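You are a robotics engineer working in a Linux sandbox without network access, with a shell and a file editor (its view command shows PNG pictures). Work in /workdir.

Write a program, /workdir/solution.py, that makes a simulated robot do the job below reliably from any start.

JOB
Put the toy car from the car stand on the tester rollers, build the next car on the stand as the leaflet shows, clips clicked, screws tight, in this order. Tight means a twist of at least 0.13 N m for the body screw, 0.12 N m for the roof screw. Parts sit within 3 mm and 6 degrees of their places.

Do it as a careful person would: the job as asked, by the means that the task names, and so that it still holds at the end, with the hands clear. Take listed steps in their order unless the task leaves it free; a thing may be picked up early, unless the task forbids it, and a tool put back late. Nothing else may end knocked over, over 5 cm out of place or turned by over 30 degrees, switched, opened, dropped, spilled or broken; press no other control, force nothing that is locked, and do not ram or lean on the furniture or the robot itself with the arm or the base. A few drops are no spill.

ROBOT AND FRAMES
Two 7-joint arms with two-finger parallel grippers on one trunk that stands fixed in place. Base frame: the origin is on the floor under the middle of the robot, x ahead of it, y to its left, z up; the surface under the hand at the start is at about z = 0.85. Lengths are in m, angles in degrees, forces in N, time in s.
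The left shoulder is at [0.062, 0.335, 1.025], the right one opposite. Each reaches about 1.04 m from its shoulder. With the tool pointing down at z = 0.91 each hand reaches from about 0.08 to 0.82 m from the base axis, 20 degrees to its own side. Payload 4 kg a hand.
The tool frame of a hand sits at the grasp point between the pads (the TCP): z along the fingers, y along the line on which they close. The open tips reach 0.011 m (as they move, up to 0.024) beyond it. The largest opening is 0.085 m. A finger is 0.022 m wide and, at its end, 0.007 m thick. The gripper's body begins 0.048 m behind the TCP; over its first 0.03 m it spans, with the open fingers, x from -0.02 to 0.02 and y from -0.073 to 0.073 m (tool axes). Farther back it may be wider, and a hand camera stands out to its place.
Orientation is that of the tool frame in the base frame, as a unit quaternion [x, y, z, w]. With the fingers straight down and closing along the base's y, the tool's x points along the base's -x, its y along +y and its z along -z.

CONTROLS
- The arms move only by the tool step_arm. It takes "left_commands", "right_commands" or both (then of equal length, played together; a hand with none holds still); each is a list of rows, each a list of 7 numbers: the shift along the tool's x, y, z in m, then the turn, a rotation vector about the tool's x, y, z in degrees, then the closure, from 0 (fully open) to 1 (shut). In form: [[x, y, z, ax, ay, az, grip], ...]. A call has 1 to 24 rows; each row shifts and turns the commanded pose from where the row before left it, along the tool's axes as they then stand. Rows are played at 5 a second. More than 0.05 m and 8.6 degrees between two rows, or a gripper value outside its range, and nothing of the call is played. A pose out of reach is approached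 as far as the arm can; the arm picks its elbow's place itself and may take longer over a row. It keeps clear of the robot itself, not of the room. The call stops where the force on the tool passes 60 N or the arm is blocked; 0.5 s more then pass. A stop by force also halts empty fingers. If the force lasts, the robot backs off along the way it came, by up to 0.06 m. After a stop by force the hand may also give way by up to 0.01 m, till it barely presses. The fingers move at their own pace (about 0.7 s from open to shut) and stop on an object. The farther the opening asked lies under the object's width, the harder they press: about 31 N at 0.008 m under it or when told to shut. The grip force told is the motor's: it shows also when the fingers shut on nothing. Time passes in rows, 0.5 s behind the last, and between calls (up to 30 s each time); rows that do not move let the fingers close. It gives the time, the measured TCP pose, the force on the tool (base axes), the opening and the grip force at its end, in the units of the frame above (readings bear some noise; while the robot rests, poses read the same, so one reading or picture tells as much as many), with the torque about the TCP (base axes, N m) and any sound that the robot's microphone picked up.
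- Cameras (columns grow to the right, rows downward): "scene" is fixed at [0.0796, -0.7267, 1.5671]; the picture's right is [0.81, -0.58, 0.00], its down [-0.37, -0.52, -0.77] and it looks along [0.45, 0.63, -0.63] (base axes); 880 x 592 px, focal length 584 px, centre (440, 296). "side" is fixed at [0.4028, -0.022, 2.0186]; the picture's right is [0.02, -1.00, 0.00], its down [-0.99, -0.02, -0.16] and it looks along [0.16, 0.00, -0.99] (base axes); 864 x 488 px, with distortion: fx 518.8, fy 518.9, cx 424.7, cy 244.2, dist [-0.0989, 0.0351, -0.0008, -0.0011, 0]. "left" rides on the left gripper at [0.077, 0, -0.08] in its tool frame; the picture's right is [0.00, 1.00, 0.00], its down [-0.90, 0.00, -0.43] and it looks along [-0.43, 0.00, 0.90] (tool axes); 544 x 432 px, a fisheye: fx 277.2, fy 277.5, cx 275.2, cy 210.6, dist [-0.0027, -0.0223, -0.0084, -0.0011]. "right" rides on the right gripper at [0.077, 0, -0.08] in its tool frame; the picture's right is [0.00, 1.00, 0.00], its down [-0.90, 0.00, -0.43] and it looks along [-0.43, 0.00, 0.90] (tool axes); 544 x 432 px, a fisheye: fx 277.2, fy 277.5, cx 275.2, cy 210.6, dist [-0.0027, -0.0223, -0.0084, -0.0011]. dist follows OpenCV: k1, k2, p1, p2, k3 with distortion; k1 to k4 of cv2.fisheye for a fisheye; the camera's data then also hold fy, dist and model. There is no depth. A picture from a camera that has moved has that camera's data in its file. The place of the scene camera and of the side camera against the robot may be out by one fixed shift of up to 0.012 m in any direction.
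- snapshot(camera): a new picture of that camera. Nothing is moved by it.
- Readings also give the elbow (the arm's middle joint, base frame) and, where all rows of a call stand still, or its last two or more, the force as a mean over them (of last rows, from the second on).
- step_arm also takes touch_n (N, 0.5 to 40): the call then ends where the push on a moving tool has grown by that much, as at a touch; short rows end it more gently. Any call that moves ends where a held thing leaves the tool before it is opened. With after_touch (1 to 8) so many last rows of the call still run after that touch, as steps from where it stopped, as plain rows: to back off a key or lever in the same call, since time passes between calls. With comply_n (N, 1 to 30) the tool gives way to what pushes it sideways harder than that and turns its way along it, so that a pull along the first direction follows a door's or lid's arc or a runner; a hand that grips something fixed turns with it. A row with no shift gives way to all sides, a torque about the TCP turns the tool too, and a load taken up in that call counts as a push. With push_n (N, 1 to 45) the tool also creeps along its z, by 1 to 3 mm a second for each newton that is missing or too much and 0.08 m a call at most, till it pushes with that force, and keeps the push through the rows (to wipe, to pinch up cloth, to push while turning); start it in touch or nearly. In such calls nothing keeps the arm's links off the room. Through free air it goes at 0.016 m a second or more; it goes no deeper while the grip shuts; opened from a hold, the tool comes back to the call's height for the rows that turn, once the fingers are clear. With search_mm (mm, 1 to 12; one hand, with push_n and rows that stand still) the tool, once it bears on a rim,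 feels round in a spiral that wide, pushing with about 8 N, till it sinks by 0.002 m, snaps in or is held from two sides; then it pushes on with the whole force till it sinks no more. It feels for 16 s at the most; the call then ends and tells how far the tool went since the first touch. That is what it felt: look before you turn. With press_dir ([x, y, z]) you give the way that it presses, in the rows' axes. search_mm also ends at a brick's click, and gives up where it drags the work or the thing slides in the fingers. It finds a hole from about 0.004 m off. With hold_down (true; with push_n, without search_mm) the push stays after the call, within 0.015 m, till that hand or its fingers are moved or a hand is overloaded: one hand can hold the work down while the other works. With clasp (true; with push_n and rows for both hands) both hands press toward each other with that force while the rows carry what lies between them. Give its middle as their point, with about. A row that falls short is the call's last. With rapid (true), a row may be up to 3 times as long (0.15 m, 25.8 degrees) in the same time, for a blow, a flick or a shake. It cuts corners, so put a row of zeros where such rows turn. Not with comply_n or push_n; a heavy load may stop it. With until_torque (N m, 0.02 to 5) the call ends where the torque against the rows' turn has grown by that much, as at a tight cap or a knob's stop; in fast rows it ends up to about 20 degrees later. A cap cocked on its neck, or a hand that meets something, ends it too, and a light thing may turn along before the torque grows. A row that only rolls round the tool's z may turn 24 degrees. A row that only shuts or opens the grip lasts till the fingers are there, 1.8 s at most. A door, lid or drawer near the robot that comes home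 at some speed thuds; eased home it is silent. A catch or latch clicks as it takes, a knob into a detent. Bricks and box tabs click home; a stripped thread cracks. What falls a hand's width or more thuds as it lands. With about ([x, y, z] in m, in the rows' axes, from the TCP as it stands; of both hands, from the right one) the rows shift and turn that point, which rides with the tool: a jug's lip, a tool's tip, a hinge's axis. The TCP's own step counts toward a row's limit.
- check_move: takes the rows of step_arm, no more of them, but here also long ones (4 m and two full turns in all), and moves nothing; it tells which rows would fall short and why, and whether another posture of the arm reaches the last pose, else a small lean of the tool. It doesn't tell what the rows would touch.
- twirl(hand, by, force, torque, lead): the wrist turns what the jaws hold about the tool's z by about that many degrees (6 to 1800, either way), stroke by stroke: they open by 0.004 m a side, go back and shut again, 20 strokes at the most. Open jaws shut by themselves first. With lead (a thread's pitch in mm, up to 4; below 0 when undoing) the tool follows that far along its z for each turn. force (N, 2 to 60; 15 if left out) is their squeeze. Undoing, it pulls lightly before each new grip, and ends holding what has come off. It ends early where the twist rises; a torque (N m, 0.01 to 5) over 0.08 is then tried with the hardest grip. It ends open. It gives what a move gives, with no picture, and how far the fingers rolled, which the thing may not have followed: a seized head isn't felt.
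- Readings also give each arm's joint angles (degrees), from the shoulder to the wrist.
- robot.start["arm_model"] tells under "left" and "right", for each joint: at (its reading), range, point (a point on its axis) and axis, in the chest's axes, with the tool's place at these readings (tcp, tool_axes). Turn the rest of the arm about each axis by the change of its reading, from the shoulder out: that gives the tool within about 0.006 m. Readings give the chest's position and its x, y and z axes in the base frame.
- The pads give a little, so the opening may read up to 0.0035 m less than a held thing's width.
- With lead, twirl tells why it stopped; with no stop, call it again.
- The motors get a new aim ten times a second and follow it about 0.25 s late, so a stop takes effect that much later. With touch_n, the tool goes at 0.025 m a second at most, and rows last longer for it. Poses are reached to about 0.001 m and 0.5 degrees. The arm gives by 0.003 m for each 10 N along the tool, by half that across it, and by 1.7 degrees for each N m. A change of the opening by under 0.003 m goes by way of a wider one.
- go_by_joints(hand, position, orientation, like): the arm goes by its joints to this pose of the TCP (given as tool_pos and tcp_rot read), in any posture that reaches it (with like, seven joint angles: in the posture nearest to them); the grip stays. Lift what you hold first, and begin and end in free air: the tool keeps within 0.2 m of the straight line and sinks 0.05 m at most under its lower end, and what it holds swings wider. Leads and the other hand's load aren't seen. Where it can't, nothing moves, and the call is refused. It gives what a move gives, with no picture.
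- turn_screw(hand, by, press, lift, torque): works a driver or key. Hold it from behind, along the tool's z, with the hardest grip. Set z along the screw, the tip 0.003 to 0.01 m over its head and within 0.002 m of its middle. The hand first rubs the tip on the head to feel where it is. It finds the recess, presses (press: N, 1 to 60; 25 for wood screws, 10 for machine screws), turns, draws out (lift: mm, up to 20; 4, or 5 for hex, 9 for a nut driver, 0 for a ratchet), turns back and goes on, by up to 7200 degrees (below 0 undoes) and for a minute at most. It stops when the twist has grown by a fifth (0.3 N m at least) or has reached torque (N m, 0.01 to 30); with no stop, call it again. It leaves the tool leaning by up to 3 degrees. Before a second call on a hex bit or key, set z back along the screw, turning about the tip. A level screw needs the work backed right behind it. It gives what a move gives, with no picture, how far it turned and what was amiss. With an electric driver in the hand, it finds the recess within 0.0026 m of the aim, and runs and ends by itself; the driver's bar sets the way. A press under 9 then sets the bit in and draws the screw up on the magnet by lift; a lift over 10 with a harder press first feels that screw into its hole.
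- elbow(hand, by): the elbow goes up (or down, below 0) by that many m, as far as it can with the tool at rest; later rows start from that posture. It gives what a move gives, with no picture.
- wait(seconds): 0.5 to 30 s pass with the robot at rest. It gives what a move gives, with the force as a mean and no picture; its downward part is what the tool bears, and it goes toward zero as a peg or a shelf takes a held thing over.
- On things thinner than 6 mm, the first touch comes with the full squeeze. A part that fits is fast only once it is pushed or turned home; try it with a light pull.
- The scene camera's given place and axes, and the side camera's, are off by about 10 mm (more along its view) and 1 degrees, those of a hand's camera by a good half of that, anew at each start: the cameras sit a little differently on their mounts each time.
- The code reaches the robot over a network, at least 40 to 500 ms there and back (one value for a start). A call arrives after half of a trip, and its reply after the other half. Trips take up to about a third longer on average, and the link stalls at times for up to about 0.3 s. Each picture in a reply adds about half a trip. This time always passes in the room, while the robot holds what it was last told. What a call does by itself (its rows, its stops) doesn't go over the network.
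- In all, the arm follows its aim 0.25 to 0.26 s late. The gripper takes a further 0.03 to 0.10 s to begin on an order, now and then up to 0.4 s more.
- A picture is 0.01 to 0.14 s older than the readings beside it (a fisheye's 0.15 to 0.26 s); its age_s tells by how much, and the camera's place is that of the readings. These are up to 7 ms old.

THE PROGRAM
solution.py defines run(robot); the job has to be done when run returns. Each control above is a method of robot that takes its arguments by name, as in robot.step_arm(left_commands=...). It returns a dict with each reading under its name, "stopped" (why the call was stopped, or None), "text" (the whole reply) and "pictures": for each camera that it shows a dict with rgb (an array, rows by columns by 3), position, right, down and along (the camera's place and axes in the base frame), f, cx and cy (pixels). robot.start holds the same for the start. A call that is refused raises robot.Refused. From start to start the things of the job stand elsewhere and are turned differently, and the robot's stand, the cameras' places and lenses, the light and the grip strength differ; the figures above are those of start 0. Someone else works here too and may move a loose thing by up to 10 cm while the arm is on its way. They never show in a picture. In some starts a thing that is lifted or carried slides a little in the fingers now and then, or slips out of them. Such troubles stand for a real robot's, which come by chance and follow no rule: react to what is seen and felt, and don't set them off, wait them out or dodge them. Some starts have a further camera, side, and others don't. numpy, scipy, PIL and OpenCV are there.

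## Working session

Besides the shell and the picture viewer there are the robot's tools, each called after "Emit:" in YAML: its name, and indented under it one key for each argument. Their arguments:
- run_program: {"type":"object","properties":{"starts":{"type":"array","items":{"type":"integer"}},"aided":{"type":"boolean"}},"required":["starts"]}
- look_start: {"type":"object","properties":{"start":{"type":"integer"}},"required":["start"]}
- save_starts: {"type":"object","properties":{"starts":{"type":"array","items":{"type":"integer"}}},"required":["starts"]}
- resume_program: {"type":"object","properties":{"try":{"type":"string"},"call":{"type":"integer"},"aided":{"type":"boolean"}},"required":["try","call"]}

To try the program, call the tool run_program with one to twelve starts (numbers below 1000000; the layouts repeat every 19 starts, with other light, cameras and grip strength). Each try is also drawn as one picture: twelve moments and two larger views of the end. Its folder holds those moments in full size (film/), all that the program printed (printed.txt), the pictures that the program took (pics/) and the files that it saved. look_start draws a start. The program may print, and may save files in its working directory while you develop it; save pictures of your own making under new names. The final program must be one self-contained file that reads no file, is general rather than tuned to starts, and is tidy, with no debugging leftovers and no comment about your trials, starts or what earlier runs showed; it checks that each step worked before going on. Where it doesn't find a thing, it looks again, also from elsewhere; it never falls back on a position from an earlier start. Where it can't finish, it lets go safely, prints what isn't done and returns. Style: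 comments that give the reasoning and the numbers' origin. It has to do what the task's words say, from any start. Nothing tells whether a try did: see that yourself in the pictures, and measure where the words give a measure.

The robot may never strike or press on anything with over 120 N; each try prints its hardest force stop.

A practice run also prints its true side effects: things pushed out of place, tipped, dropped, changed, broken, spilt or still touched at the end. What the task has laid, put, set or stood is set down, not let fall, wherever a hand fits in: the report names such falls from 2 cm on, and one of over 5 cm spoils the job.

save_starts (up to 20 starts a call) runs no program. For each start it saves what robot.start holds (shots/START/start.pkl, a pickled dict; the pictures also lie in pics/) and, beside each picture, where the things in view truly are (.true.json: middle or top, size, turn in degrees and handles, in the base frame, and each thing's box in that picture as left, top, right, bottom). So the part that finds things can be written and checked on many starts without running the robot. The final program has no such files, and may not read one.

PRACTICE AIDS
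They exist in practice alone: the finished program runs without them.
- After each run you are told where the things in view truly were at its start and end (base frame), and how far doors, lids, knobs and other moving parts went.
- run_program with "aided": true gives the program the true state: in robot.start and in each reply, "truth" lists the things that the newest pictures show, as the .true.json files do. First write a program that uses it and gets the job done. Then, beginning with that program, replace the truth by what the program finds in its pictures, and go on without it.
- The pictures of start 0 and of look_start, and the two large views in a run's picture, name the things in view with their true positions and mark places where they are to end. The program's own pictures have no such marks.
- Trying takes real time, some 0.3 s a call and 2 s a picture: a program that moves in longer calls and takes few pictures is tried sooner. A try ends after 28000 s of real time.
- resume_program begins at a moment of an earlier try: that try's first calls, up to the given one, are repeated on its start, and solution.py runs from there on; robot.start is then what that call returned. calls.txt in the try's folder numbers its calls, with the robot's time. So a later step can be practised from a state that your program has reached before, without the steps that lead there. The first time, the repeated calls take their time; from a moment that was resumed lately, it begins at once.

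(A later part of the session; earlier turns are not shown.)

```bash
cd /workdir; cat dev/src/50_parts.py dev/src/60_bench.py
```

```text
# ----------------------------------------------------------------------------
# The parts: how they look, where the fingers take them and where they go.
# ----------------------------------------------------------------------------

class Grasp:
    """A way to hold a part.

    tips: the middle of the finger ends in the part's frame, in mm. yaw: 90 and
    270 close along the part's x, 0 and 180 along its y. width and opening are
    in mm. cost: how much worse it is than the best, in mm of clearance.
    """

    def __init__(self, tips, yaw, lean, width, opening, cost=0.0, rest=np.eye(4)):
        tool = inverse(rest) @ hand_pose(np.array(tips) * MM, yaw, lean) @ frame(-UP * finger_reach(width * MM))
        self.hold = inverse(tool)
        self.width, self.opening, self.cost = width, opening, cost


def grasps(tips, yaws, width, opening, cost=0.0, leans=(0,)):
    """Grasps in several yaws and leans. A leaning finger's corner reaches lower than its middle."""
    return [Grasp(np.add(tips, (0, 0, FINGER_HALF * abs(np.sin(np.radians(lean))))), yaw, lean, width, opening,
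                  cost + abs(lean) / 6) for yaw in yaws for lean in leans]


def toppled_grasps(kind, bulk):
    """Grasps on the bulk of a part that lies on its side or stands on its head.

    One that leans by 60 degrees toward the part's foot leans by 30 the other way
    once the part is stood up, and either way the hand stays clear of the bench.
    """
    found = []
    for rest in kind.rests[1:]:
        centre = apply(rest, bulk.middle) / MM
        footward = np.degrees(np.arctan2(-rest[1, 2], -rest[0, 2]))
        for heading, lean in itertools.product((footward, footward + 180), (0, 45, 60)):
            way, across = turn([0, 0, heading]).T[:2]
            sine, cosine = np.sin(np.radians(lean)), np.cos(np.radians(lean))
            width = np.ptp(apply(rest, bulk.corners) @ across) / MM
            # The pads' lower corner goes 6 mm under the bulk's middle, and 7 mm of the part stay free.
            free = (apply(rest, kind.shape.corners) / MM - centre) @ way
            tips = centre + way * (min(7.5, free.max() - 7) if lean else 0)
            tips[2] = max(centre[2] - 6, 1.8) + FINGER_HALF * sine
            found.append(Grasp(tips, heading + 180, lean, round(width), round(width) + 10, 8 + cosine, rest))
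    return found


class Thing:
    """Something on the bench; pose is None until it is found.

    area: where to search for it. room: what the hands keep out of, if that is more than its shape.
    """

    def __init__(self, name, kind, area, room=None):
        self.name, self.kind, self.shape, self.area = name, kind, kind.shape, area
        self.room = room or kind.shape
        self.pose = None
        self.fixed = False  # in its place for good


PARTS_AREA = (0.235, 0.67, -0.56, 0.45)  # the front of the bench, as far as the hands can pick from it
STAND_AREA = (0.5, 0.8, 0.0, 0.42)


class Part(Thing):
    """Something that goes to place, a pose in the frame of the thing base.

    entry: for how many mm of its way down it can catch on something. missed:
    it has caught if it stops that many mm high. push: the force, in N, that
    seats it. clips: whether it has to click. sweep: by how many degrees to either
    side the fingers have room to turn it, if it is a screw.
    """

    def __init__(self, name, kind, ways, base, place, entry=9, missed=4.5, push=8, clips=False, sweep=0,
                 area=PARTS_AREA):
        super().__init__(name, kind, area)
        self.grasps, self.base, self.place = ways, base, offset(*place)
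        self.entry, self.missed, self.push, self.clips, self.sweep = entry * MM, missed * MM, push, clips, sweep
        self.bumps = np.zeros((0, 3))  # where a finger may have come down on something unseen
        self.doubted = None  # a pose at which the last look before a grasp did not show it

    @property
    def goal(self):
        return self.base.pose @ self.place

    def misplacement(self, goal):
        """How far the part is from a pose, as a share of what the job allows: 3 mm and 6 degrees."""
        errors = [inverse(twin) @ self.pose for twin in self.kind.twins(goal)]
        spin = 360 / ROUND / 2 if self.kind.symmetry == ROUND else 0
        return min(max(np.linalg.norm(apply(error, self.shape.middle) - self.shape.middle) / (3 * MM),
                       tilt_of(error) / 6, (abs(yaw_of(error)) - spin) / 6) for error in errors)


SIDES = [(90, 0, 0), (0, 90, 0), (-90, 0, 0), (0, -90, 0)]
ACROSS, ALONG = (90, 270), (0, 180)
STAND_TOP = BENCH + 37.3 * MM


def fixtures():
    """The tester, the driver and the stand."""
    return (Thing("tester", Kind(TESTER, "teal", Shape(cores=TESTER_CORES), (0, 0)), (0.6, 1.0, -0.35, 0.2)),
            Thing("driver", Kind(DRIVER, "orange", Shape(rods=[DRIVER_CAP]), (0, 0), ROUND), (0.5, 0.85, -0.5, 0.05),
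                  Shape(cores=[block(66, 66, 0, 220)])),
            Thing("stand", Kind(STAND, "grey", levels=(33, 33), symmetry=2), STAND_AREA))


def steps(tester, stand):
    """The old car, then the new one's parts in the leaflet's order."""
    # Car, body and roof are taken with the hand leaning rearward: so the right arm reaches tester and stand.
    rearward = dict(yaws=[270], leans=(45, 52), cost=-7.5)
    old_car = Part("old car", Kind(CAR, "blue", Shape(cores=BODY_CORES[:3]), (36, 44)),
                   grasps((0, 31.5, 40.7), width=56, opening=75, **rearward),
                   tester, (0, 0, ROLLER_TOP + 8), entry=10, missed=5, push=3, area=STAND_AREA)
    chassis = Part("chassis", Kind(CHASSIS, "dark", levels=(0, 16), tilt=5),
                   grasps((0, 1.5, 3.5), ACROSS, 57, 74, leans=(0, 10, -10)),
                   stand, (0, 0, 0), entry=7, missed=2.3, push=5)

    def clipped(name, kind, ways):
        return Part(name, kind, ways, chassis, (*PEGS[name], DECK), clips=True)

    # The fingers have room between an axle's block and its wheels only for their thin ends.
    motor_axle = clipped("motor axle", Kind(MOTOR_AXLE, "orange", Shape(cores=[block(36, 22, 0, 20)]), (0, 8)),
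                         grasps((0, 0, 14.5), ACROSS, 36, 42, leans=(0, 12, -12)))
    wheels = Shape(cores=[block(10, 26, 0, 18, x) for x in (-36, 36)])
    front_axle = clipped("front axle", Kind(FRONT_AXLE, "black", wheels, (0, 8), symmetry=2),
                         grasps((0, 0, 12.3), [90], 30, 36, leans=(0, 12, -12)))

    kind = Kind(HORN, "green", symmetry=2, falls=SIDES[:2])
    horn = clipped("horn", kind, [*grasps((0, 0, 6.5), [90], 30, 40, leans=(0, 12, -12)),
                                  *grasps((0, 0, 10.5), [90], 30, 40, cost=9),
                                  *grasps((0, 0, 10.5), [0], 12, 22, cost=10), *toppled_grasps(kind, HORN)])
    kind = Kind(BALLAST, "grey", levels=(0, 4), symmetry=ROUND, rings=(9.5, 5.5),
                accent=("dark", circle(2, (0, 0), 2, 16.1)[::4]), falls=SIDES[:1])
    ballast = Part("ballast ring", kind, [*grasps((0, 2, 5), [90], 18, 30),
                                          *grasps((0, 0, 10), [90], 18, 30, cost=5), *toppled_grasps(kind, BALLAST)],
                   chassis, (0, FRONT_POST, DECK), entry=23, missed=6)
    kind = Kind(SEAT, "tan", falls=SIDES)
    ways = [*grasps((0, 7.5, 22), ALONG, 5, 16, leans=(0, 12, -12)), *grasps((0, 0, 10), ACROSS, 19, 30, cost=6),
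            *toppled_grasps(kind, SEAT)]
    seats = [clipped(name, kind, ways) for name in ("left seat", "right seat")]
    slab = Shape(cores=[block(44, 9, 0, 35)])
    kind = Kind(DASHBOARD, "brown", slab, accent=("dark", circle(1, (12, 27.5), 3, 8.6)[::4]), falls=SIDES)
    dashboard = clipped("dashboard", kind, [*grasps((0, 0, 18), ACROSS, 44, 54, leans=(0, 12, -12)),
                                            *grasps((-7, 0, 25), ALONG, 9, 20, cost=6), *toppled_grasps(kind, slab)])

    body = Part("body", Kind(BODY, "blue", levels=(0, 8)),
                [*grasps((0, 20.4, 39.5), width=52, opening=66, **rearward),
                 *grasps((0, 15.9, 42), ACROSS, 52, 66, cost=3)],
                chassis, (0, 0, BODY_FOOT), entry=30, missed=3)
    roof = Part("roof", Kind(ROOF, "red", levels=(0, 18)),
                [*grasps((0, 7.8, -2.9), width=56, opening=70, **rearward),
                 *grasps((0, 0, 1.5), ACROSS, 56, 70, cost=3)],
                body, ROOF_PLACE, entry=7, missed=2.3, clips=True)

    def screw(name, kind, base, y, top, sweep):
        ways = [*grasps((0, 0, 21), [90], 15, 28, leans=(0, 12, -12)),
                *toppled_grasps(kind, Shape(rods=[SCREW_HEAD]))]
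        return Part(name, kind, ways, base, (0, y, top - SHANK + THREAD), entry=13, missed=6, push=4, sweep=sweep)

    head = dict(skin=Shape(rods=[SCREW_HEAD]), levels=(0, 4), symmetry=ROUND, falls=[SIDES[0], (180, 0, 0)])
    yellow = Kind(SCREW, "yellow", **head)
    white = Kind(SCREW, "grey", rings=(7.5,), accent=("white", circle(2, (0, 0), 4, 28.1)[::4]), **head)
    # The cabin, 22 mm behind the front screw and 27 mm before the rear one, limits the fingers' sweep.
    return [old_car, chassis, motor_axle, front_axle, horn, ballast, *seats, dashboard, body,
            screw("front body screw", yellow, body, FRONT_POST, BOSS_TOP, 28),
            screw("rear body screw", yellow, body, REAR_POST, BOSS_TOP, 45),
            roof, screw("roof screw", white, roof, ROOF_HOLE, 7, 72)]

# ----------------------------------------------------------------------------
# Knowing what is where, and moving the hands among it.
# ----------------------------------------------------------------------------

# Each view: the point looked at (x, y), its distance, the hand's roll and the camera's slant.
# They cover the parts' area from all sides, which the calibration needs too.
SURVEY = {"left": [(0.42, 0.26, 0.28, 45, 0), (0.52, 0.20, 0.26, 95, 30), (0.62, 0.20, 0.26, 120, 5),
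                   (0.62, 0.24, 0.27, 205, 25), (0.44, 0.17, 0.23, 200, 30), (0.35, 0.10, 0.26, 255, 15),
                   (0.47, 0.02, 0.22, 305, 0), (0.44, -0.08, 0.28, 230, 35), (0.49, 0.07, 0.2, 150, 5),
                   (0.36, -0.03, 0.25, 70, 35)],
          "right": [(0.40, -0.40, 0.26, 45, 0), (0.46, -0.36, 0.27, 95, 30), (0.38, -0.30, 0.22, 150, 10),
                    (0.38, -0.24, 0.27, 200, 30), (0.34, -0.16, 0.25, 255, 15), (0.44, -0.16, 0.22, 305, 5),
                    (0.38, -0.12, 0.25, 70, 35), (0.42, -0.2, 0.2, 150, 5), (0.46, -0.02, 0.28, 200, 35)]}
# Views of tester and driver, from above the driver's top.
FAR_VIEWS = [hand_pose((x, y, 1.13), 180, 45) for x, y in ((0.66, 0.0), (0.56, -0.16), (0.55, -0.31))]

LOWEST_WAY = BENCH + 0.07  # bins and loose things that are not tracked stand up to 55 mm high
LIKELY, SURE = 0.2, 0.33  # scores: worth a close look, and good enough to grasp


class Bench:
    def __init__(self, robot):
        self.left, self.right = self.arms = Arm(robot, "left"), Arm(robot, "right")
        self.tester, self.driver, self.stand = fixtures()
        self.parts = steps(self.tester, self.stand)
        self.things = [self.tester, self.driver, *self.parts]
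        self.overview = []  # the views of the last survey
        self.surveys = 0
        self.footing = None  # a polygon that is surely over the bench

    def known(self, *but):
        return [(thing.shape, thing.pose) for thing in self.things if thing.pose is not None and thing not in but]

    def obstacles(self, *but):
        return np.vstack([np.zeros((0, 3)), *(apply(thing.pose, thing.room.crust) for thing in self.things
                                              if thing.pose is not None and thing not in but)])

    def travel(self, arm, goal, rest=False):
        """Go to a pose, no higher than needed to pass over everything, with the other hand out of the way."""
        for other in self.arms:
            if other is not arm and goal is not arm.park and flat_distance(other.aim[:3, 3], other.park[:3, 3]) > 0.05:
                self.travel(other, other.park)
        solids = [(hand_solid(85), np.eye(4)), (hand_solid(10), np.eye(4))]
        solids += [(arm.load.shape, arm.hold)] if arm.load else []
        points = self.obstacles(arm.load)
        for level in np.arange(LOWEST_WAY, BENCH + 0.3, 0.02):
            way = [arm.drawn_in(raised(pose, max(0.0, level - min(shape.lowest(pose @ at) for shape, at in solids))))
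                   for pose in (arm.aim, goal)]
            if all(shape.gap(pose @ at, points) > 0.02 for pose in arm.path(way, 0.03) for shape, at in solids):
                break
        arm.move(*way, goal, step=0.035 if arm.load else 0.045, rest=rest)

    def look_from(self, arm, pose):
        self.travel(arm, pose, rest=True)
        return arm.look()

    def survey(self):
        """Look over the whole bench, each time from other sides, and find all that is not yet in its place."""
        twist = (0, 12, -12)[self.surveys % 3]
        self.surveys += 1
        self.overview = []
        for arm in self.arms:
            arm.set_opening(FULL_OPENING)
            views = [self.look_from(arm, viewpoint((x, y, BENCH + 0.01), distance,
                                                   arm.heading((x, y)) + arm.sign * roll + twist, slant))
                     for x, y, distance, roll, slant in SURVEY[arm.side]]
            if arm is self.right:
                views += [self.look_from(arm, pose) for pose in FAR_VIEWS]
            if arm.mount is None:
                mount, pairs = calibrate(views)
                if pairs < 60:
                    raise Trouble(f"the {arm.side} camera could not be calibrated")
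                arm.mount = mount
            for view in views:
                view.mount(arm.mount)
            self.overview += views
        self.take_stock()

    def take_stock(self):
        loose = [thing for thing in self.things if not thing.fixed]
        for thing in loose:
            thing.pose = None
        # Coloured things first: grey and dark ones are easier to tell once those are ruled out.
        for thing in sorted(loose, key=lambda thing: thing.kind.colour in ("dark", "black", "grey")):
            found = find(thing.kind, self.overview, thing.area, self.known())
            if found and (found[0][0] > LIKELY or thing is self.driver):
                thing.pose = found[0][1]
        self.tester.fixed, self.driver.fixed = self.tester.pose is not None, self.driver.pose is not None
        self.note_stand()
        if self.footing is None:
            spots = [part.pose[:2, 3] for part in self.parts if part.pose is not None]
            self.footing = cv2.convexHull(np.float32(spots)) if len(spots) > 2 else None

    def note_stand(self):
        """The stand is grey on white and hidden under the old car, whose pose is the surer sign of it."""
        car = self.parts[0]
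        if car.fixed and self.stand.pose is None:
            found = find(self.stand.kind, self.overview, self.stand.area, self.known())
            if found and found[0][0] > LIKELY:
                # Its front is the end toward the robot.
                self.stand.pose = max(self.stand.kind.twins(found[0][1]), key=lambda pose: pose[0, 1])
        elif car.pose is not None and abs(car.pose[2, 3] - STAND_TOP - BODY_FOOT * MM) < 4 * MM:
            if self.stand.pose is None or flat_distance(self.stand.pose[:3, 3], car.pose[:3, 3]) < 3 * MM:
                self.stand.pose = frame([*car.pose[:2, 3], STAND_TOP], yaw=yaw_of(car.pose))

    def looks_at(self, target, yaws, distance, slants):
        """Views of a point from about these yaws, by the first hand that can take them all."""
        points = self.obstacles()

        def nearest(arm, yaw):
            options = sorted(itertools.product(slants, (0, 30, -30, 60, -60)),
                             key=lambda option: slants.index(option[0]) + abs(option[1]) / 40)
            poses = (viewpoint(target, distance, yaw + aside, slant) for slant, aside in options)
            return next((pose for pose in poses if arm.reaches(pose) and hand_solid(60).gap(pose, points) > 0.012), None)

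        # The left hand fits most parts, so it looks wherever it could also pick.
        arms = self.arms if self.left.extends_to(hand_pose(target + 0.06 * UP, 0)) else self.arms[::-1]
        plans = [(arm, [pose for pose in (nearest(arm, yaw) for yaw in yaws) if pose is not None]) for arm in arms]
        arm, poses = max(plans, key=lambda plan: len(plan[1]))
        arm.set_opening(0.06)
        poses.sort(key=arm.roll)
        if poses and abs(arm.roll(poses[-1]) - arm.roll(arm.aim)) < abs(arm.roll(poses[0]) - arm.roll(arm.aim)):
            poses.reverse()
        return [self.look_from(arm, pose) for pose in poses]

    def study(self, part, pose):
        """Two close views from opposite sides of a rough pose. Returns the score, the pose and the views."""
        kind, others = part.kind, self.known(part)
        distance = 0.15 + 0.4 * kind.shape.radius
        views = self.looks_at(apply(pose, kind.shape.middle), yaw_of(pose) + np.array([60, 240]), distance, (40, 25, 10))
        best = refine(kind, pose, views, others)
        if len(views) > 1 and not kind.large:
            # From afar a small part can be taken for the same part turned or toppled.
            anew = find(kind, views, square(apply(pose, kind.centre), 0.03), others)
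            best = max([either_way(kind, best, views, others), *anew], key=first)
        return *best, views

    def guesses(self, part):
        """Where a part may be: where it was, near there (it may be moved by 10 cm), then anywhere."""
        if part.pose is not None:
            last = part.pose
            yield last
            views = self.looks_at(np.array([*last[:2, 3], BENCH]), (60, 180, 300), 0.3, (15, 0, 30))
            found = find(part.kind, views, square(last[:2, 3], 0.16), self.known(part)) if len(views) > 1 else []
            yield from [pose for score, pose in found[:2] if score > LIKELY]
        self.survey()
        yield from [pose for score, pose in find(part.kind, self.overview, part.area, self.known(part))[:3]
                    if score > LIKELY]

    def locate(self, part):
        """Make sure of a part's pose. Returns the close views of it and its score in them."""
        for guess in self.guesses(part):
            score, pose, views = self.study(part, guess)
            if score > SURE:
                part.pose = pose
                self.note_stand()
                return views, score
        raise Trouble("it was not found")

    def free_spots(self, part):
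        """Bare places on bench or tray with room for a part and the fingers, the best first."""
        if self.footing is None:
            return []
        cell, reach = 2.5 * MM, part.shape.radius + 0.02
        grid, _, clutter = edge_field(self.overview, PARTS_AREA, cell, BENCH + 2 * MM)
        bare = consensus(self.overview, "bare", at_height(grid, BENCH + 2 * MM))
        mess = cv2.blur(np.float32(clutter + np.maximum(0.7 - bare, 0)), (int(2 * reach / cell),) * 2)
        points = self.obstacles(part)[:, :2]
        spots = []
        for k in np.argsort(mess[::4, ::4], axis=None):
            spot = grid[::4, ::4].reshape(-1, 2)[k]
            if (cv2.pointPolygonTest(self.footing, tuple(map(float, spot)), True) > 0.02
                    and all(flat_distance(spot, other) > 0.05 for other in spots)
                    and np.linalg.norm(points - spot, axis=1).min() > reach):
                spots.append(spot)
                if len(spots) == 12:
                    break
        return spots
```

```bash
cd /workdir; cat dev/src/70_job.py dev/hook2.py dev/mk.sh
```

```text
# ----------------------------------------------------------------------------
# The job: each part is located, picked, put in its place and checked.
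# ----------------------------------------------------------------------------

ATTEMPTS = 8  # for each part; setting it down to take it anew counts as one
# Where to try, in mm from the place: a peg finds its socket from about 1 mm off.
PECKS = [(0, 0), (0, 1.2), (0, -1.2), (1.2, 0), (-1.2, 0), (1.5, 1.5), (-1.5, -1.5), (1.5, -1.5), (-1.5, 1.5),
         (0, 2.6), (0, -2.6), (2.6, 0), (-2.6, 0)]
TIGHT = 0.17  # N m; the job asks for 0.13, and the wrist's reading is noisy by about 0.03


class Move:
    """One carry: arm takes the part, lying at start, with grasp and brings it to end."""

    def __init__(self, cost, arm, grasp, start, end):
        self.cost, self.arm, self.grasp, self.start, self.end = cost, arm, grasp, start, end
        self.final = False  # whether end is the part's place


class Job(Bench):
    origin = None  # where the part in hand was picked

    # Planning

    def stance(self, arm, part, grasp, pose, points):
        """The best way for a hand to hold the part at a pose, as (cost, twin of the pose), or None."""
        floor = min(part.shape.lowest(pose), BENCH + 4 * MM)  # the tray's floor is 4 mm thick
        options = []
        for twin in part.kind.twins(pose):
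            tool = twin @ inverse(grasp.hold)
            solids = hand_solid(grasp.width), hand_solid(grasp.opening)
            # Over 62 degrees of lean the wrist would lie on the bench.
            if (tool[2, 2] > -0.47 or solids[0].lowest(tool) < floor + 0.5 * MM
                    or not (arm.reaches(tool) and arm.extends_to(raised(tool, 0.045)))):
                continue
            gap = min(solid.gap(tool, points, 8 * MM) for solid in solids)
            if gap > 0.3 * MM:
                bumped = solids[1].gap(tool, part.bumps) < MM
                options.append((8 - gap / MM + 20 * bumped + abs(arm.roll(tool) - 180) / 100, twin))
        return min(options, key=first, default=None)

    def carry(self, part, start, end, points):
        """The best single move from one pose to another, or None."""
        best = None
        for grasp, arm in itertools.product(sorted(part.grasps, key=lambda grasp: grasp.cost), self.arms):
            if best and best.cost < grasp.cost:
                break
            taking = self.stance(arm, part, grasp, start, points)
            leaving = taking and self.stance(arm, part, grasp, end, points)
            if leaving and (not best or grasp.cost + taking[0] + leaving[0] < best.cost):
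                best = Move(grasp.cost + taking[0] + leaving[0], arm, grasp, taking[1], leaving[1])
        return best

    def plan(self, part):
        """The move to the part's place; else one to a free spot, upright if it can be, from which that gets easier."""
        points = self.obstacles(part)
        move = self.carry(part, part.pose, part.goal, points) if upright(part.pose) else None
        if move:
            move.final = True
            return move
        spots = self.free_spots(part)
        for rest in part.kind.rests:
            if tilt_of(rest) > tilt_of(part.pose) + 30:
                continue
            for spot, pose in itertools.product(spots, part.kind.turned(rest, 45)):
                pose = shifted(pose, [*spot, BENCH])
                move = self.carry(part, part.pose, pose, points)
                onward = part.goal if upright(rest) else shifted(part.kind.rests[0], [*spot, BENCH])
                if move and self.carry(part, pose, onward, points):
                    return move
        raise Trouble("no hand can get at it")

    # Picking and setting down

    def pick(self, part, move, views, score):
        """Take the part. Returns its pose in the hand as the camera sees it, to tell slips by."""
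        arm, grasp = move.arm, move.grasp
        arm.set_opening(grasp.opening * MM)
        tool = move.start @ inverse(grasp.hold)
        above = apply(move.start, part.shape.corners)[:, 2].max() - hand_solid(grasp.opening).lowest(tool) + 4 * MM
        view = self.look_from(arm, raised(tool, above + 0.012))
        pose = self.confirm(part, move.start, view, views, score)
        tool = pose @ inverse(grasp.hold)
        arm.settle(raised(tool, above))
        if arm.feel(above, 5, 0.003):
            # The tips swing down a little as they close.
            arm.rise(1.5 * MM)
            if arm.tool[2, 3] > tool[2, 3] + 4 * MM:
                tips = [(x, side * (grasp.opening / 2 + 3), finger_reach(grasp.opening * MM) / MM + 1)
                        for x in (-8, 0, 8) for side in (-1, 1)]
                part.bumps = np.vstack([part.bumps, apply(arm.tool, np.array(tips) * MM)])
                raise Trouble("a finger came down on something")
        arm.open_to(0)
        if arm.width < 2 * MM or abs(arm.width / MM - grasp.width) > 5:
            arm.open_to(grasp.opening * MM)
            raise Trouble("the fingers did not close on it")
        # Closing centres and aligns the part between the pads; along them it stays where it was.
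        along = (inverse(arm.tool) @ tool)[:3, 3] * [1, 0, 1]
        arm.load, arm.hold, arm.gripped = part, frame(along) @ grasp.hold, arm.width
        part.pose, part.bumps = arm.tool @ arm.hold, part.bumps[:0]
        seen, _ = self.in_hand(arm, arm.look(), arm.hold)
        arm.rise(0.04)
        return seen

    def confirm(self, part, pose, view, views, score):
        """Check in the last view before the grasp that the part still lies at pose, and refine that."""
        kind, others = part.kind, self.known(part)
        tilt = kind.tilt if upright(pose) else 3
        seen, quality = fit(kind.shape, pose, [view], (3, 3, 0.3, tilt, tilt, 5), (4, 3, 2), others)
        moved = np.linalg.norm(apply(seen, kind.shape.middle) - apply(pose, kind.shape.middle))
        if moved > 3 * MM or quality * colour_match(kind, seen, [view], others) < 0.5 * score:
            # A pose that a second search has borne out is not doubted again.
            if part.doubted is None or flat_distance(part.doubted[:3, 3], pose[:3, 3]) > 3 * MM:
                part.doubted = pose
                raise Trouble("it is no longer where it was seen")
        return fit(kind.shape, pose, [view, *views], (2, 2, 0.5, tilt, tilt, 3), (2, 2), others)[0]

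    def in_hand(self, arm, view, hold):
        """Fit the held part in a view. It can slide and turn only between the pads."""
        pose, quality = fit(arm.load.shape, view.tool @ hold, [view], (2, 0.1, 2, 0.1, 5, 0.1), (4, 3, 2, 2),
                            axes=view.tool[:3, :3])
        return inverse(view.tool) @ pose, quality

    def release(self, arm):
        part, arm.load = arm.load, None
        part.pose = arm.tool @ arm.hold
        # Just over 3 mm: the fingers stand in narrow gaps, and a smaller change would first open them wide.
        arm.open_to(arm.width + (3.3 if part.clips else 6) * MM)
        arm.rise(0.045, rest=True)

    def set_down(self, arm, pose):
        tool = pose @ inverse(arm.hold)
        self.travel(arm, raised(tool, 0.02))
        if not arm.feel(0.035, 3, 0.002):
            raise Trouble("there was nothing to set it on")
        self.release(arm)

    # Fitting

    def track(self, base, view, others):
        """The new car creeps on its stand under each push: follow it by the part that is built on."""
        if base in self.parts:
            seen, _ = fit(base.shape, base.pose, [view], (2, 2, 0.1, 0.05, 0.05, 1.5), (4, 3, 2, 2), others)
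            self.shift_car(seen @ inverse(base.pose))

    def shift_car(self, shift):
        for part in self.parts[1:]:
            if part.fixed:
                part.pose = shift @ part.pose

    def follow_slip(self, arm, view, seen):
        """Correct the hold if the part now shows elsewhere in the fingers than just after the grasp."""
        corners = apply(arm.hold, arm.load.shape.corners)
        slip = self.in_hand(arm, view, seen)[0] @ inverse(seen)
        if np.linalg.norm(apply(slip, corners) - corners, axis=1).max() > 1.5 * MM:
            arm.hold = slip @ arm.hold

    def press_in(self, arm, part):
        """Lower the part until it bears. Returns whether it has gone home."""
        def high():
            return (arm.tool @ arm.hold)[2, 3] - part.goal[2, 3]

        arm.heard = ""
        arm.feel(part.entry + 0.012, part.push, 0.0015)
        if not part.clips:
            return high() < part.missed
        if "snap" not in arm.heard and high() < part.missed:
            arm.feel(0.012, 25, 0.001)
        # A click may go unheard, but a clip that is this far down is closed.
        return "snap" in arm.heard or high() < MM

    def insert(self, part, move, seen):
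        arm, base = move.arm, part.base
        place = inverse(base.pose) @ move.end

        def tool_over(height, x=0.0, y=0.0):
            return raised(base.pose @ offset(x, y) @ place @ inverse(arm.hold), part.entry + height)

        view = self.look_from(arm, tool_over(0.014))
        self.track(base, view, [*self.known(base, part), (part.shape, view.tool @ arm.hold)])
        self.follow_slip(arm, view, seen)
        for x, y in PECKS:
            arm.settle(tool_over(3 * MM, x, y), 0.4 * MM)
            if self.press_in(arm, part):
                break
            arm.rise(max(3 * MM, tool_over(3 * MM)[2, 3] - arm.tool[2, 3]))
        else:
            raise Trouble("it did not go in")
        self.release(arm)
        view = arm.look()
        self.track(base, view, self.known(base))
        part.pose = base.pose @ place
        self.check_place(part, view)

    def check_place(self, part, view):
        """Mark the part as fixed if the view shows it in its place."""
        others = self.known(part)
        pose, quality = fit(part.shape, part.pose, [view], (3, 3, 0.1, 0.05, 0.05, 4), (4, 3, 2, 2), others)
        if quality * colour_match(part.kind, pose, [view], others) < 0.12:
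            raise Trouble("it is not to be seen in its place")
        if part.base not in self.parts:
            part.pose = pose
        part.fixed = True

    def tighten(self, screw):
        """Run a screw down in quick, light strokes, then pull it tight with twirl."""
        arm, sweep = self.left, screw.sweep
        # The tips stand 22 mm over the screw's foot once it is home, which leaves them 6 mm of its head.
        point = screw.goal[:3, 3] + UP * ((22 - THREAD) * MM + finger_reach(15 * MM))
        middle, start = (hand_pose(point, yaw_of(screw.goal) + 270 + back) for back in (0, sweep))
        arm.set_opening(0.026)
        self.travel(arm, raised(middle, 0.02))
        arm.settle(raised(middle, 0.014))
        if arm.feel(0.014, 5, 0.003):
            raise Trouble("a finger came down on something")
        arm.set_opening(0.02)
        arm.move(start)
        arm.heard, turned = "", 0
        # Asked for 3 mm under the head's width, the pads slip long before the thread could strip.
        while turned < 1.5 * THREAD * 360 and (stroke := arm.ratchet(2 * sweep, 0.012, 0.08)):
            turned += stroke
        for _ in range(int(THREAD * 360 / sweep)):
            arm.move(start)
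            stopped = arm.call("twirl", hand=arm.side, by=2 * sweep, force=15, torque=TIGHT, lead=1)["stopped"]
            arm.aim = arm.tool
            arm.set_opening(max(arm.width, 0.02))
            if stopped:
                break
        arm.move(middle)
        arm.rise(0.045, rest=True)
        screw.pose = raised(screw.goal, -THREAD * MM)
        self.track(screw.base, arm.look(), self.known(screw.base))
        if "crack" in arm.heard or not stopped or "nothing" in stopped:
            raise Trouble("it did not get tight")

    def straighten(self):
        """Tightening turns the car within the stand's play: if it shows, take it by the roof and centre it."""
        arm, chassis, roof = self.left, self.parts[1], self.parts[-1].base
        grasp = Grasp((0, 0, 1.5), 270, 0, 56, 70)
        for _ in range(3):
            if chassis.misplacement(chassis.goal) < 0.5:
                return
            tool = roof.pose @ inverse(grasp.hold)
            arm.set_opening(grasp.opening * MM)
            self.travel(arm, raised(tool, 0.02))
            arm.feel(0.02, 5, 0.003)
            arm.open_to(0)
            centring = chassis.goal @ inverse(chassis.pose)
            arm.move(centring @ tool, step=0.001)
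            arm.open_to(grasp.opening * MM)
            arm.rise(0.045, rest=True)
            self.shift_car(centring)
            self.track(roof, arm.look(), self.known(roof))
        raise Trouble("the car is not straight on its stand")

    # The whole job

    def let_go(self, origin):
        """After trouble: put back what a hand still holds, and lift the hands clear."""
        for arm in self.arms:
            if arm.load and arm.width > 2 * MM:
                arm.gripped = arm.width
                try:
                    arm.rise(0.03)
                    self.set_down(arm, origin)
                except Trouble as trouble:
                    print(f"  while putting it back: {trouble}")
            if arm.load:
                arm.load.pose = frame([*(arm.tool @ arm.hold)[:2, 3], BENCH])
                arm.load = None
                arm.open_to(arm.width + 0.01)
            if arm.aim[2, 3] < 1.0:
                arm.move(arm.drawn_in(raised(arm.aim, 0.04)), step=0.015)

    def bring(self, part):
        """One attempt to get a part to its place; it may end at a free spot on the way there."""
        if self.driver.pose is None or part.base.pose is None:
            self.survey()
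            return
        views, score = self.locate(part)
        if part.misplacement(part.goal) < 1:
            part.fixed = True
            return
        self.origin = part.pose
        move = self.plan(part)
        seen = self.pick(part, move, views, score)
        if move.final:
            self.insert(part, move, seen)
        else:
            self.set_down(move.arm, move.end)

    def do(self, part):
        """Fit one part. Returns whether that worked."""
        for _ in range(ATTEMPTS):
            try:
                if not part.fixed:
                    self.bring(part)
                if part.fixed:
                    if part.sweep:
                        self.tighten(part)
                    return True
            except Trouble as trouble:
                print(f"{part.name}: {trouble}")
                self.let_go(self.origin)
        return False

    def run(self):
        todo = list(self.parts)
        try:
            while todo and self.do(todo[0]):
                todo.pop(0)
            if not todo:
                self.straighten()
            for arm in self.arms:
                self.travel(arm, arm.park)
        except Trouble as trouble:
            print(f"gave up: {trouble}")
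        print("not done: " + ", ".join(part.name for part in todo) if todo else "all parts are fitted")


def run(robot):
    Job(robot).run()

# ---- dev hooks: logging and picture saving
import pickle, time, re, sys, traceback
np.set_printoptions(suppress=True,precision=1,linewidth=200)
LOG=open('log.txt','w');NCALL=[0];TRUTH={};T0=time.time();JOB=[None];CLK=[0]
NAMES={'old car':'toy car','ballast ring':'ballast weight','horn':'horn unit','left seat':'bucket seat','right seat':'bucket seat','body':'body shell','roof':'roof panel','front body screw':'body screw','rear body screw':'body screw'}
def log(*a): print(*a,file=LOG,flush=True)
def pp(T): return f'{T[:3,3]*1000} y{yaw_of(T):.1f}'+(f' t{tilt_of(T):.1f}' if tilt_of(T)>.25 else '')
def vs(name,shape,T):
    c=apply(T,shape.middle);xs=TRUTH.get(NAMES.get(name,name))
    if not xs: return ''
    x=min(xs,key=lambda x:np.linalg.norm(np.array(x.get('centre',x.get('top')))-c));p=np.array(x.get('centre',x.get('top')))
    return f" <true-est {(p-c)@T[:3,:3]*1000} y{wrap(x.get('yaw',0)-yaw_of(T)):.0f} t{x.get('tilt',0)}>"
_call=Arm.call
def _logged(self,control,**k):
    o=_call(self,control,**k);NCALL[0]+=1;CLK[0]=o.get('clock',CLK[0])
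    if o.get('truth') and control=='snapshot':
        t=o['truth'];t=t['things'] if isinstance(t,dict) else t;TRUTH.clear()
        for x in t: TRUTH.setdefault(x['name'],[]).append(x)
    if control=='snapshot':
        T=self.tool;pic=dict(o['pictures'][k['camera']]);J=JOB[0]
        pickle.dump(dict(pic=pic,pose=(T[:3,3],T[:3,:3]),width=self.width,mount=np.eye(4) if self.mount is None else self.mount,truth=o.get('truth'),side=self.side,
            state=J and {t.name:(t.pose,t.fixed) for t in [*J.things,J.stand]},load=self.load and self.load.name,hold=self.hold,by=[f.name for f in traceback.extract_stack()[-6:-2]]),open(f'v{NCALL[0]:04d}.pkl','wb'))
        log(f'#{NCALL[0]} snap');return o
    extra=' '.join(l for l in o['text'].split('\n') if not l.startswith(('left_','right_','chest','clock','left joints','right joints')))
    extra=re.sub(r'stopped in row \d+ \((left|right) hand\): the force on the tool changed by as much as was asked; the commanded pose now lies on the row.s line, as far along as the tool got','TOUCH',extra)
    lean,yaw=lean_and_yaw(self.tool);s=self.side
    log(f"#{NCALL[0]} {CLK[0]:.0f}s {s[0]}",'' if control=='step_arm' else control,{a:b for a,b in k.items() if 'commands' not in a and a!='hand'} or '',self.tool[:3,3]*1000,f'y{yaw:.1f}',lean[:2],'F',o[s+'_force'],'Tz',o[s+'_ft_torque'][2],'w',round(self.width*1000,1),o[s+'_grip_force'],extra)
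    return o
Arm.call=_logged
_fit,_cm,_find,_cal=fit,colour_match,find,calibrate
def fit(shape,pose,views,*a,**k):
    T,q=_fit(shape,pose,views,*a,**k);who=sys._getframe(1).f_code.co_name
    if who!='<listcomp>' and who!='refine':
        name=[t.name for t in [*JOB[0].things,JOB[0].stand] if t.shape is shape][0];D=inverse(pose)@T
        log(f'  FIT {who} {name} q{q:.2f} moved {(apply(D,shape.middle)-shape.middle)*1000} r{turn_vector(D[:3,:3])}'+vs(name,shape,T))
    return T,q
def colour_match(*a):
    m=_cm(*a);who=sys._getframe(1).f_code.co_name
    if who in('confirm','check_place'): log(f'  COL {who} {m:.2f}')
    return m
def find(kind,*a,**k):
    f=_find(kind,*a,**k);name=[t.name for t in [*JOB[0].things,JOB[0].stand] if t.kind is kind][0]
    log('  FIND',name,' | '.join(f'{s:.2f} {pp(T)}' for s,T in f[:3]));return f
def calibrate(v):
    M,n=_cal(v);log('  MOUNT',CAMERA[:3,:3]@M[:3,3]*1000,n);return M,n
def wrapm(cls,name,after=None,before=None):
    f=getattr(cls,name)
    def g(self,*a,**k):
        if before: before(self,*a,**k)
        r=f(self,*a,**k)
        if after: after(self,r,*a,**k)
        return r
    setattr(cls,name,g)
wrapm(Job,'run',before=lambda J:JOB.__setitem__(0,J),after=lambda J,r:log('END',CLK[0],'s real',round(time.time()-T0)))
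wrapm(Job,'do',before=lambda J,p:log(f'== {p.name} at #{NCALL[0]} {CLK[0]:.0f}s real {time.time()-T0:.0f}'))
wrapm(Job,'straighten',before=lambda J:log(f'== straighten at #{NCALL[0]}',pp(inverse(J.stand.pose)@J.parts[1].pose)),after=lambda J,r:log('  CAR',pp(inverse(J.stand.pose)@J.parts[1].pose),'stand',pp(J.stand.pose)))
wrapm(Bench,'study',after=lambda J,r,p,g:log(f'  STUDY {p.name} {r[0]:.2f} {pp(r[1])} from {pp(inverse(g)@r[1])} n{len(r[2])}'+vs(p.name,p.shape,r[1])))
wrapm(Job,'plan',after=lambda J,m,p:log(f'  PLAN {m.arm.side} g{p.grasps.index(m.grasp)} c{m.cost:.1f}','final' if m.final else 'RELAY '+pp(m.end)))
wrapm(Job,'press_in',after=lambda J,r,A,p:log(f'  PRESS {p.name} {r}',(inverse(p.goal)@A.tool@A.hold)[:3,3]*1000,A.heard))
wrapm(Job,'follow_slip',before=lambda J,A,v,s:(setattr(A,'h0',A.hold),log('  HOLD'+vs(A.load.name,A.load.shape,v.tool@A.hold))),after=lambda J,r,A,v,s:A.h0 is A.hold or log('  SLIP',pp(inverse(A.h0)@A.hold)))
_ti=Trouble.__init__
def _t(self,*a): _ti(self,*a);log('  TROUBLE',*a)
Trouble.__init__=_t
_run=run
def run(robot):
    try: _run(robot)
    except Exception: log(traceback.format_exc());print(traceback.format_exc()[-400:])
cd /workdir; cat dev/src/*.py dev/hook2.py > solution.py
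```

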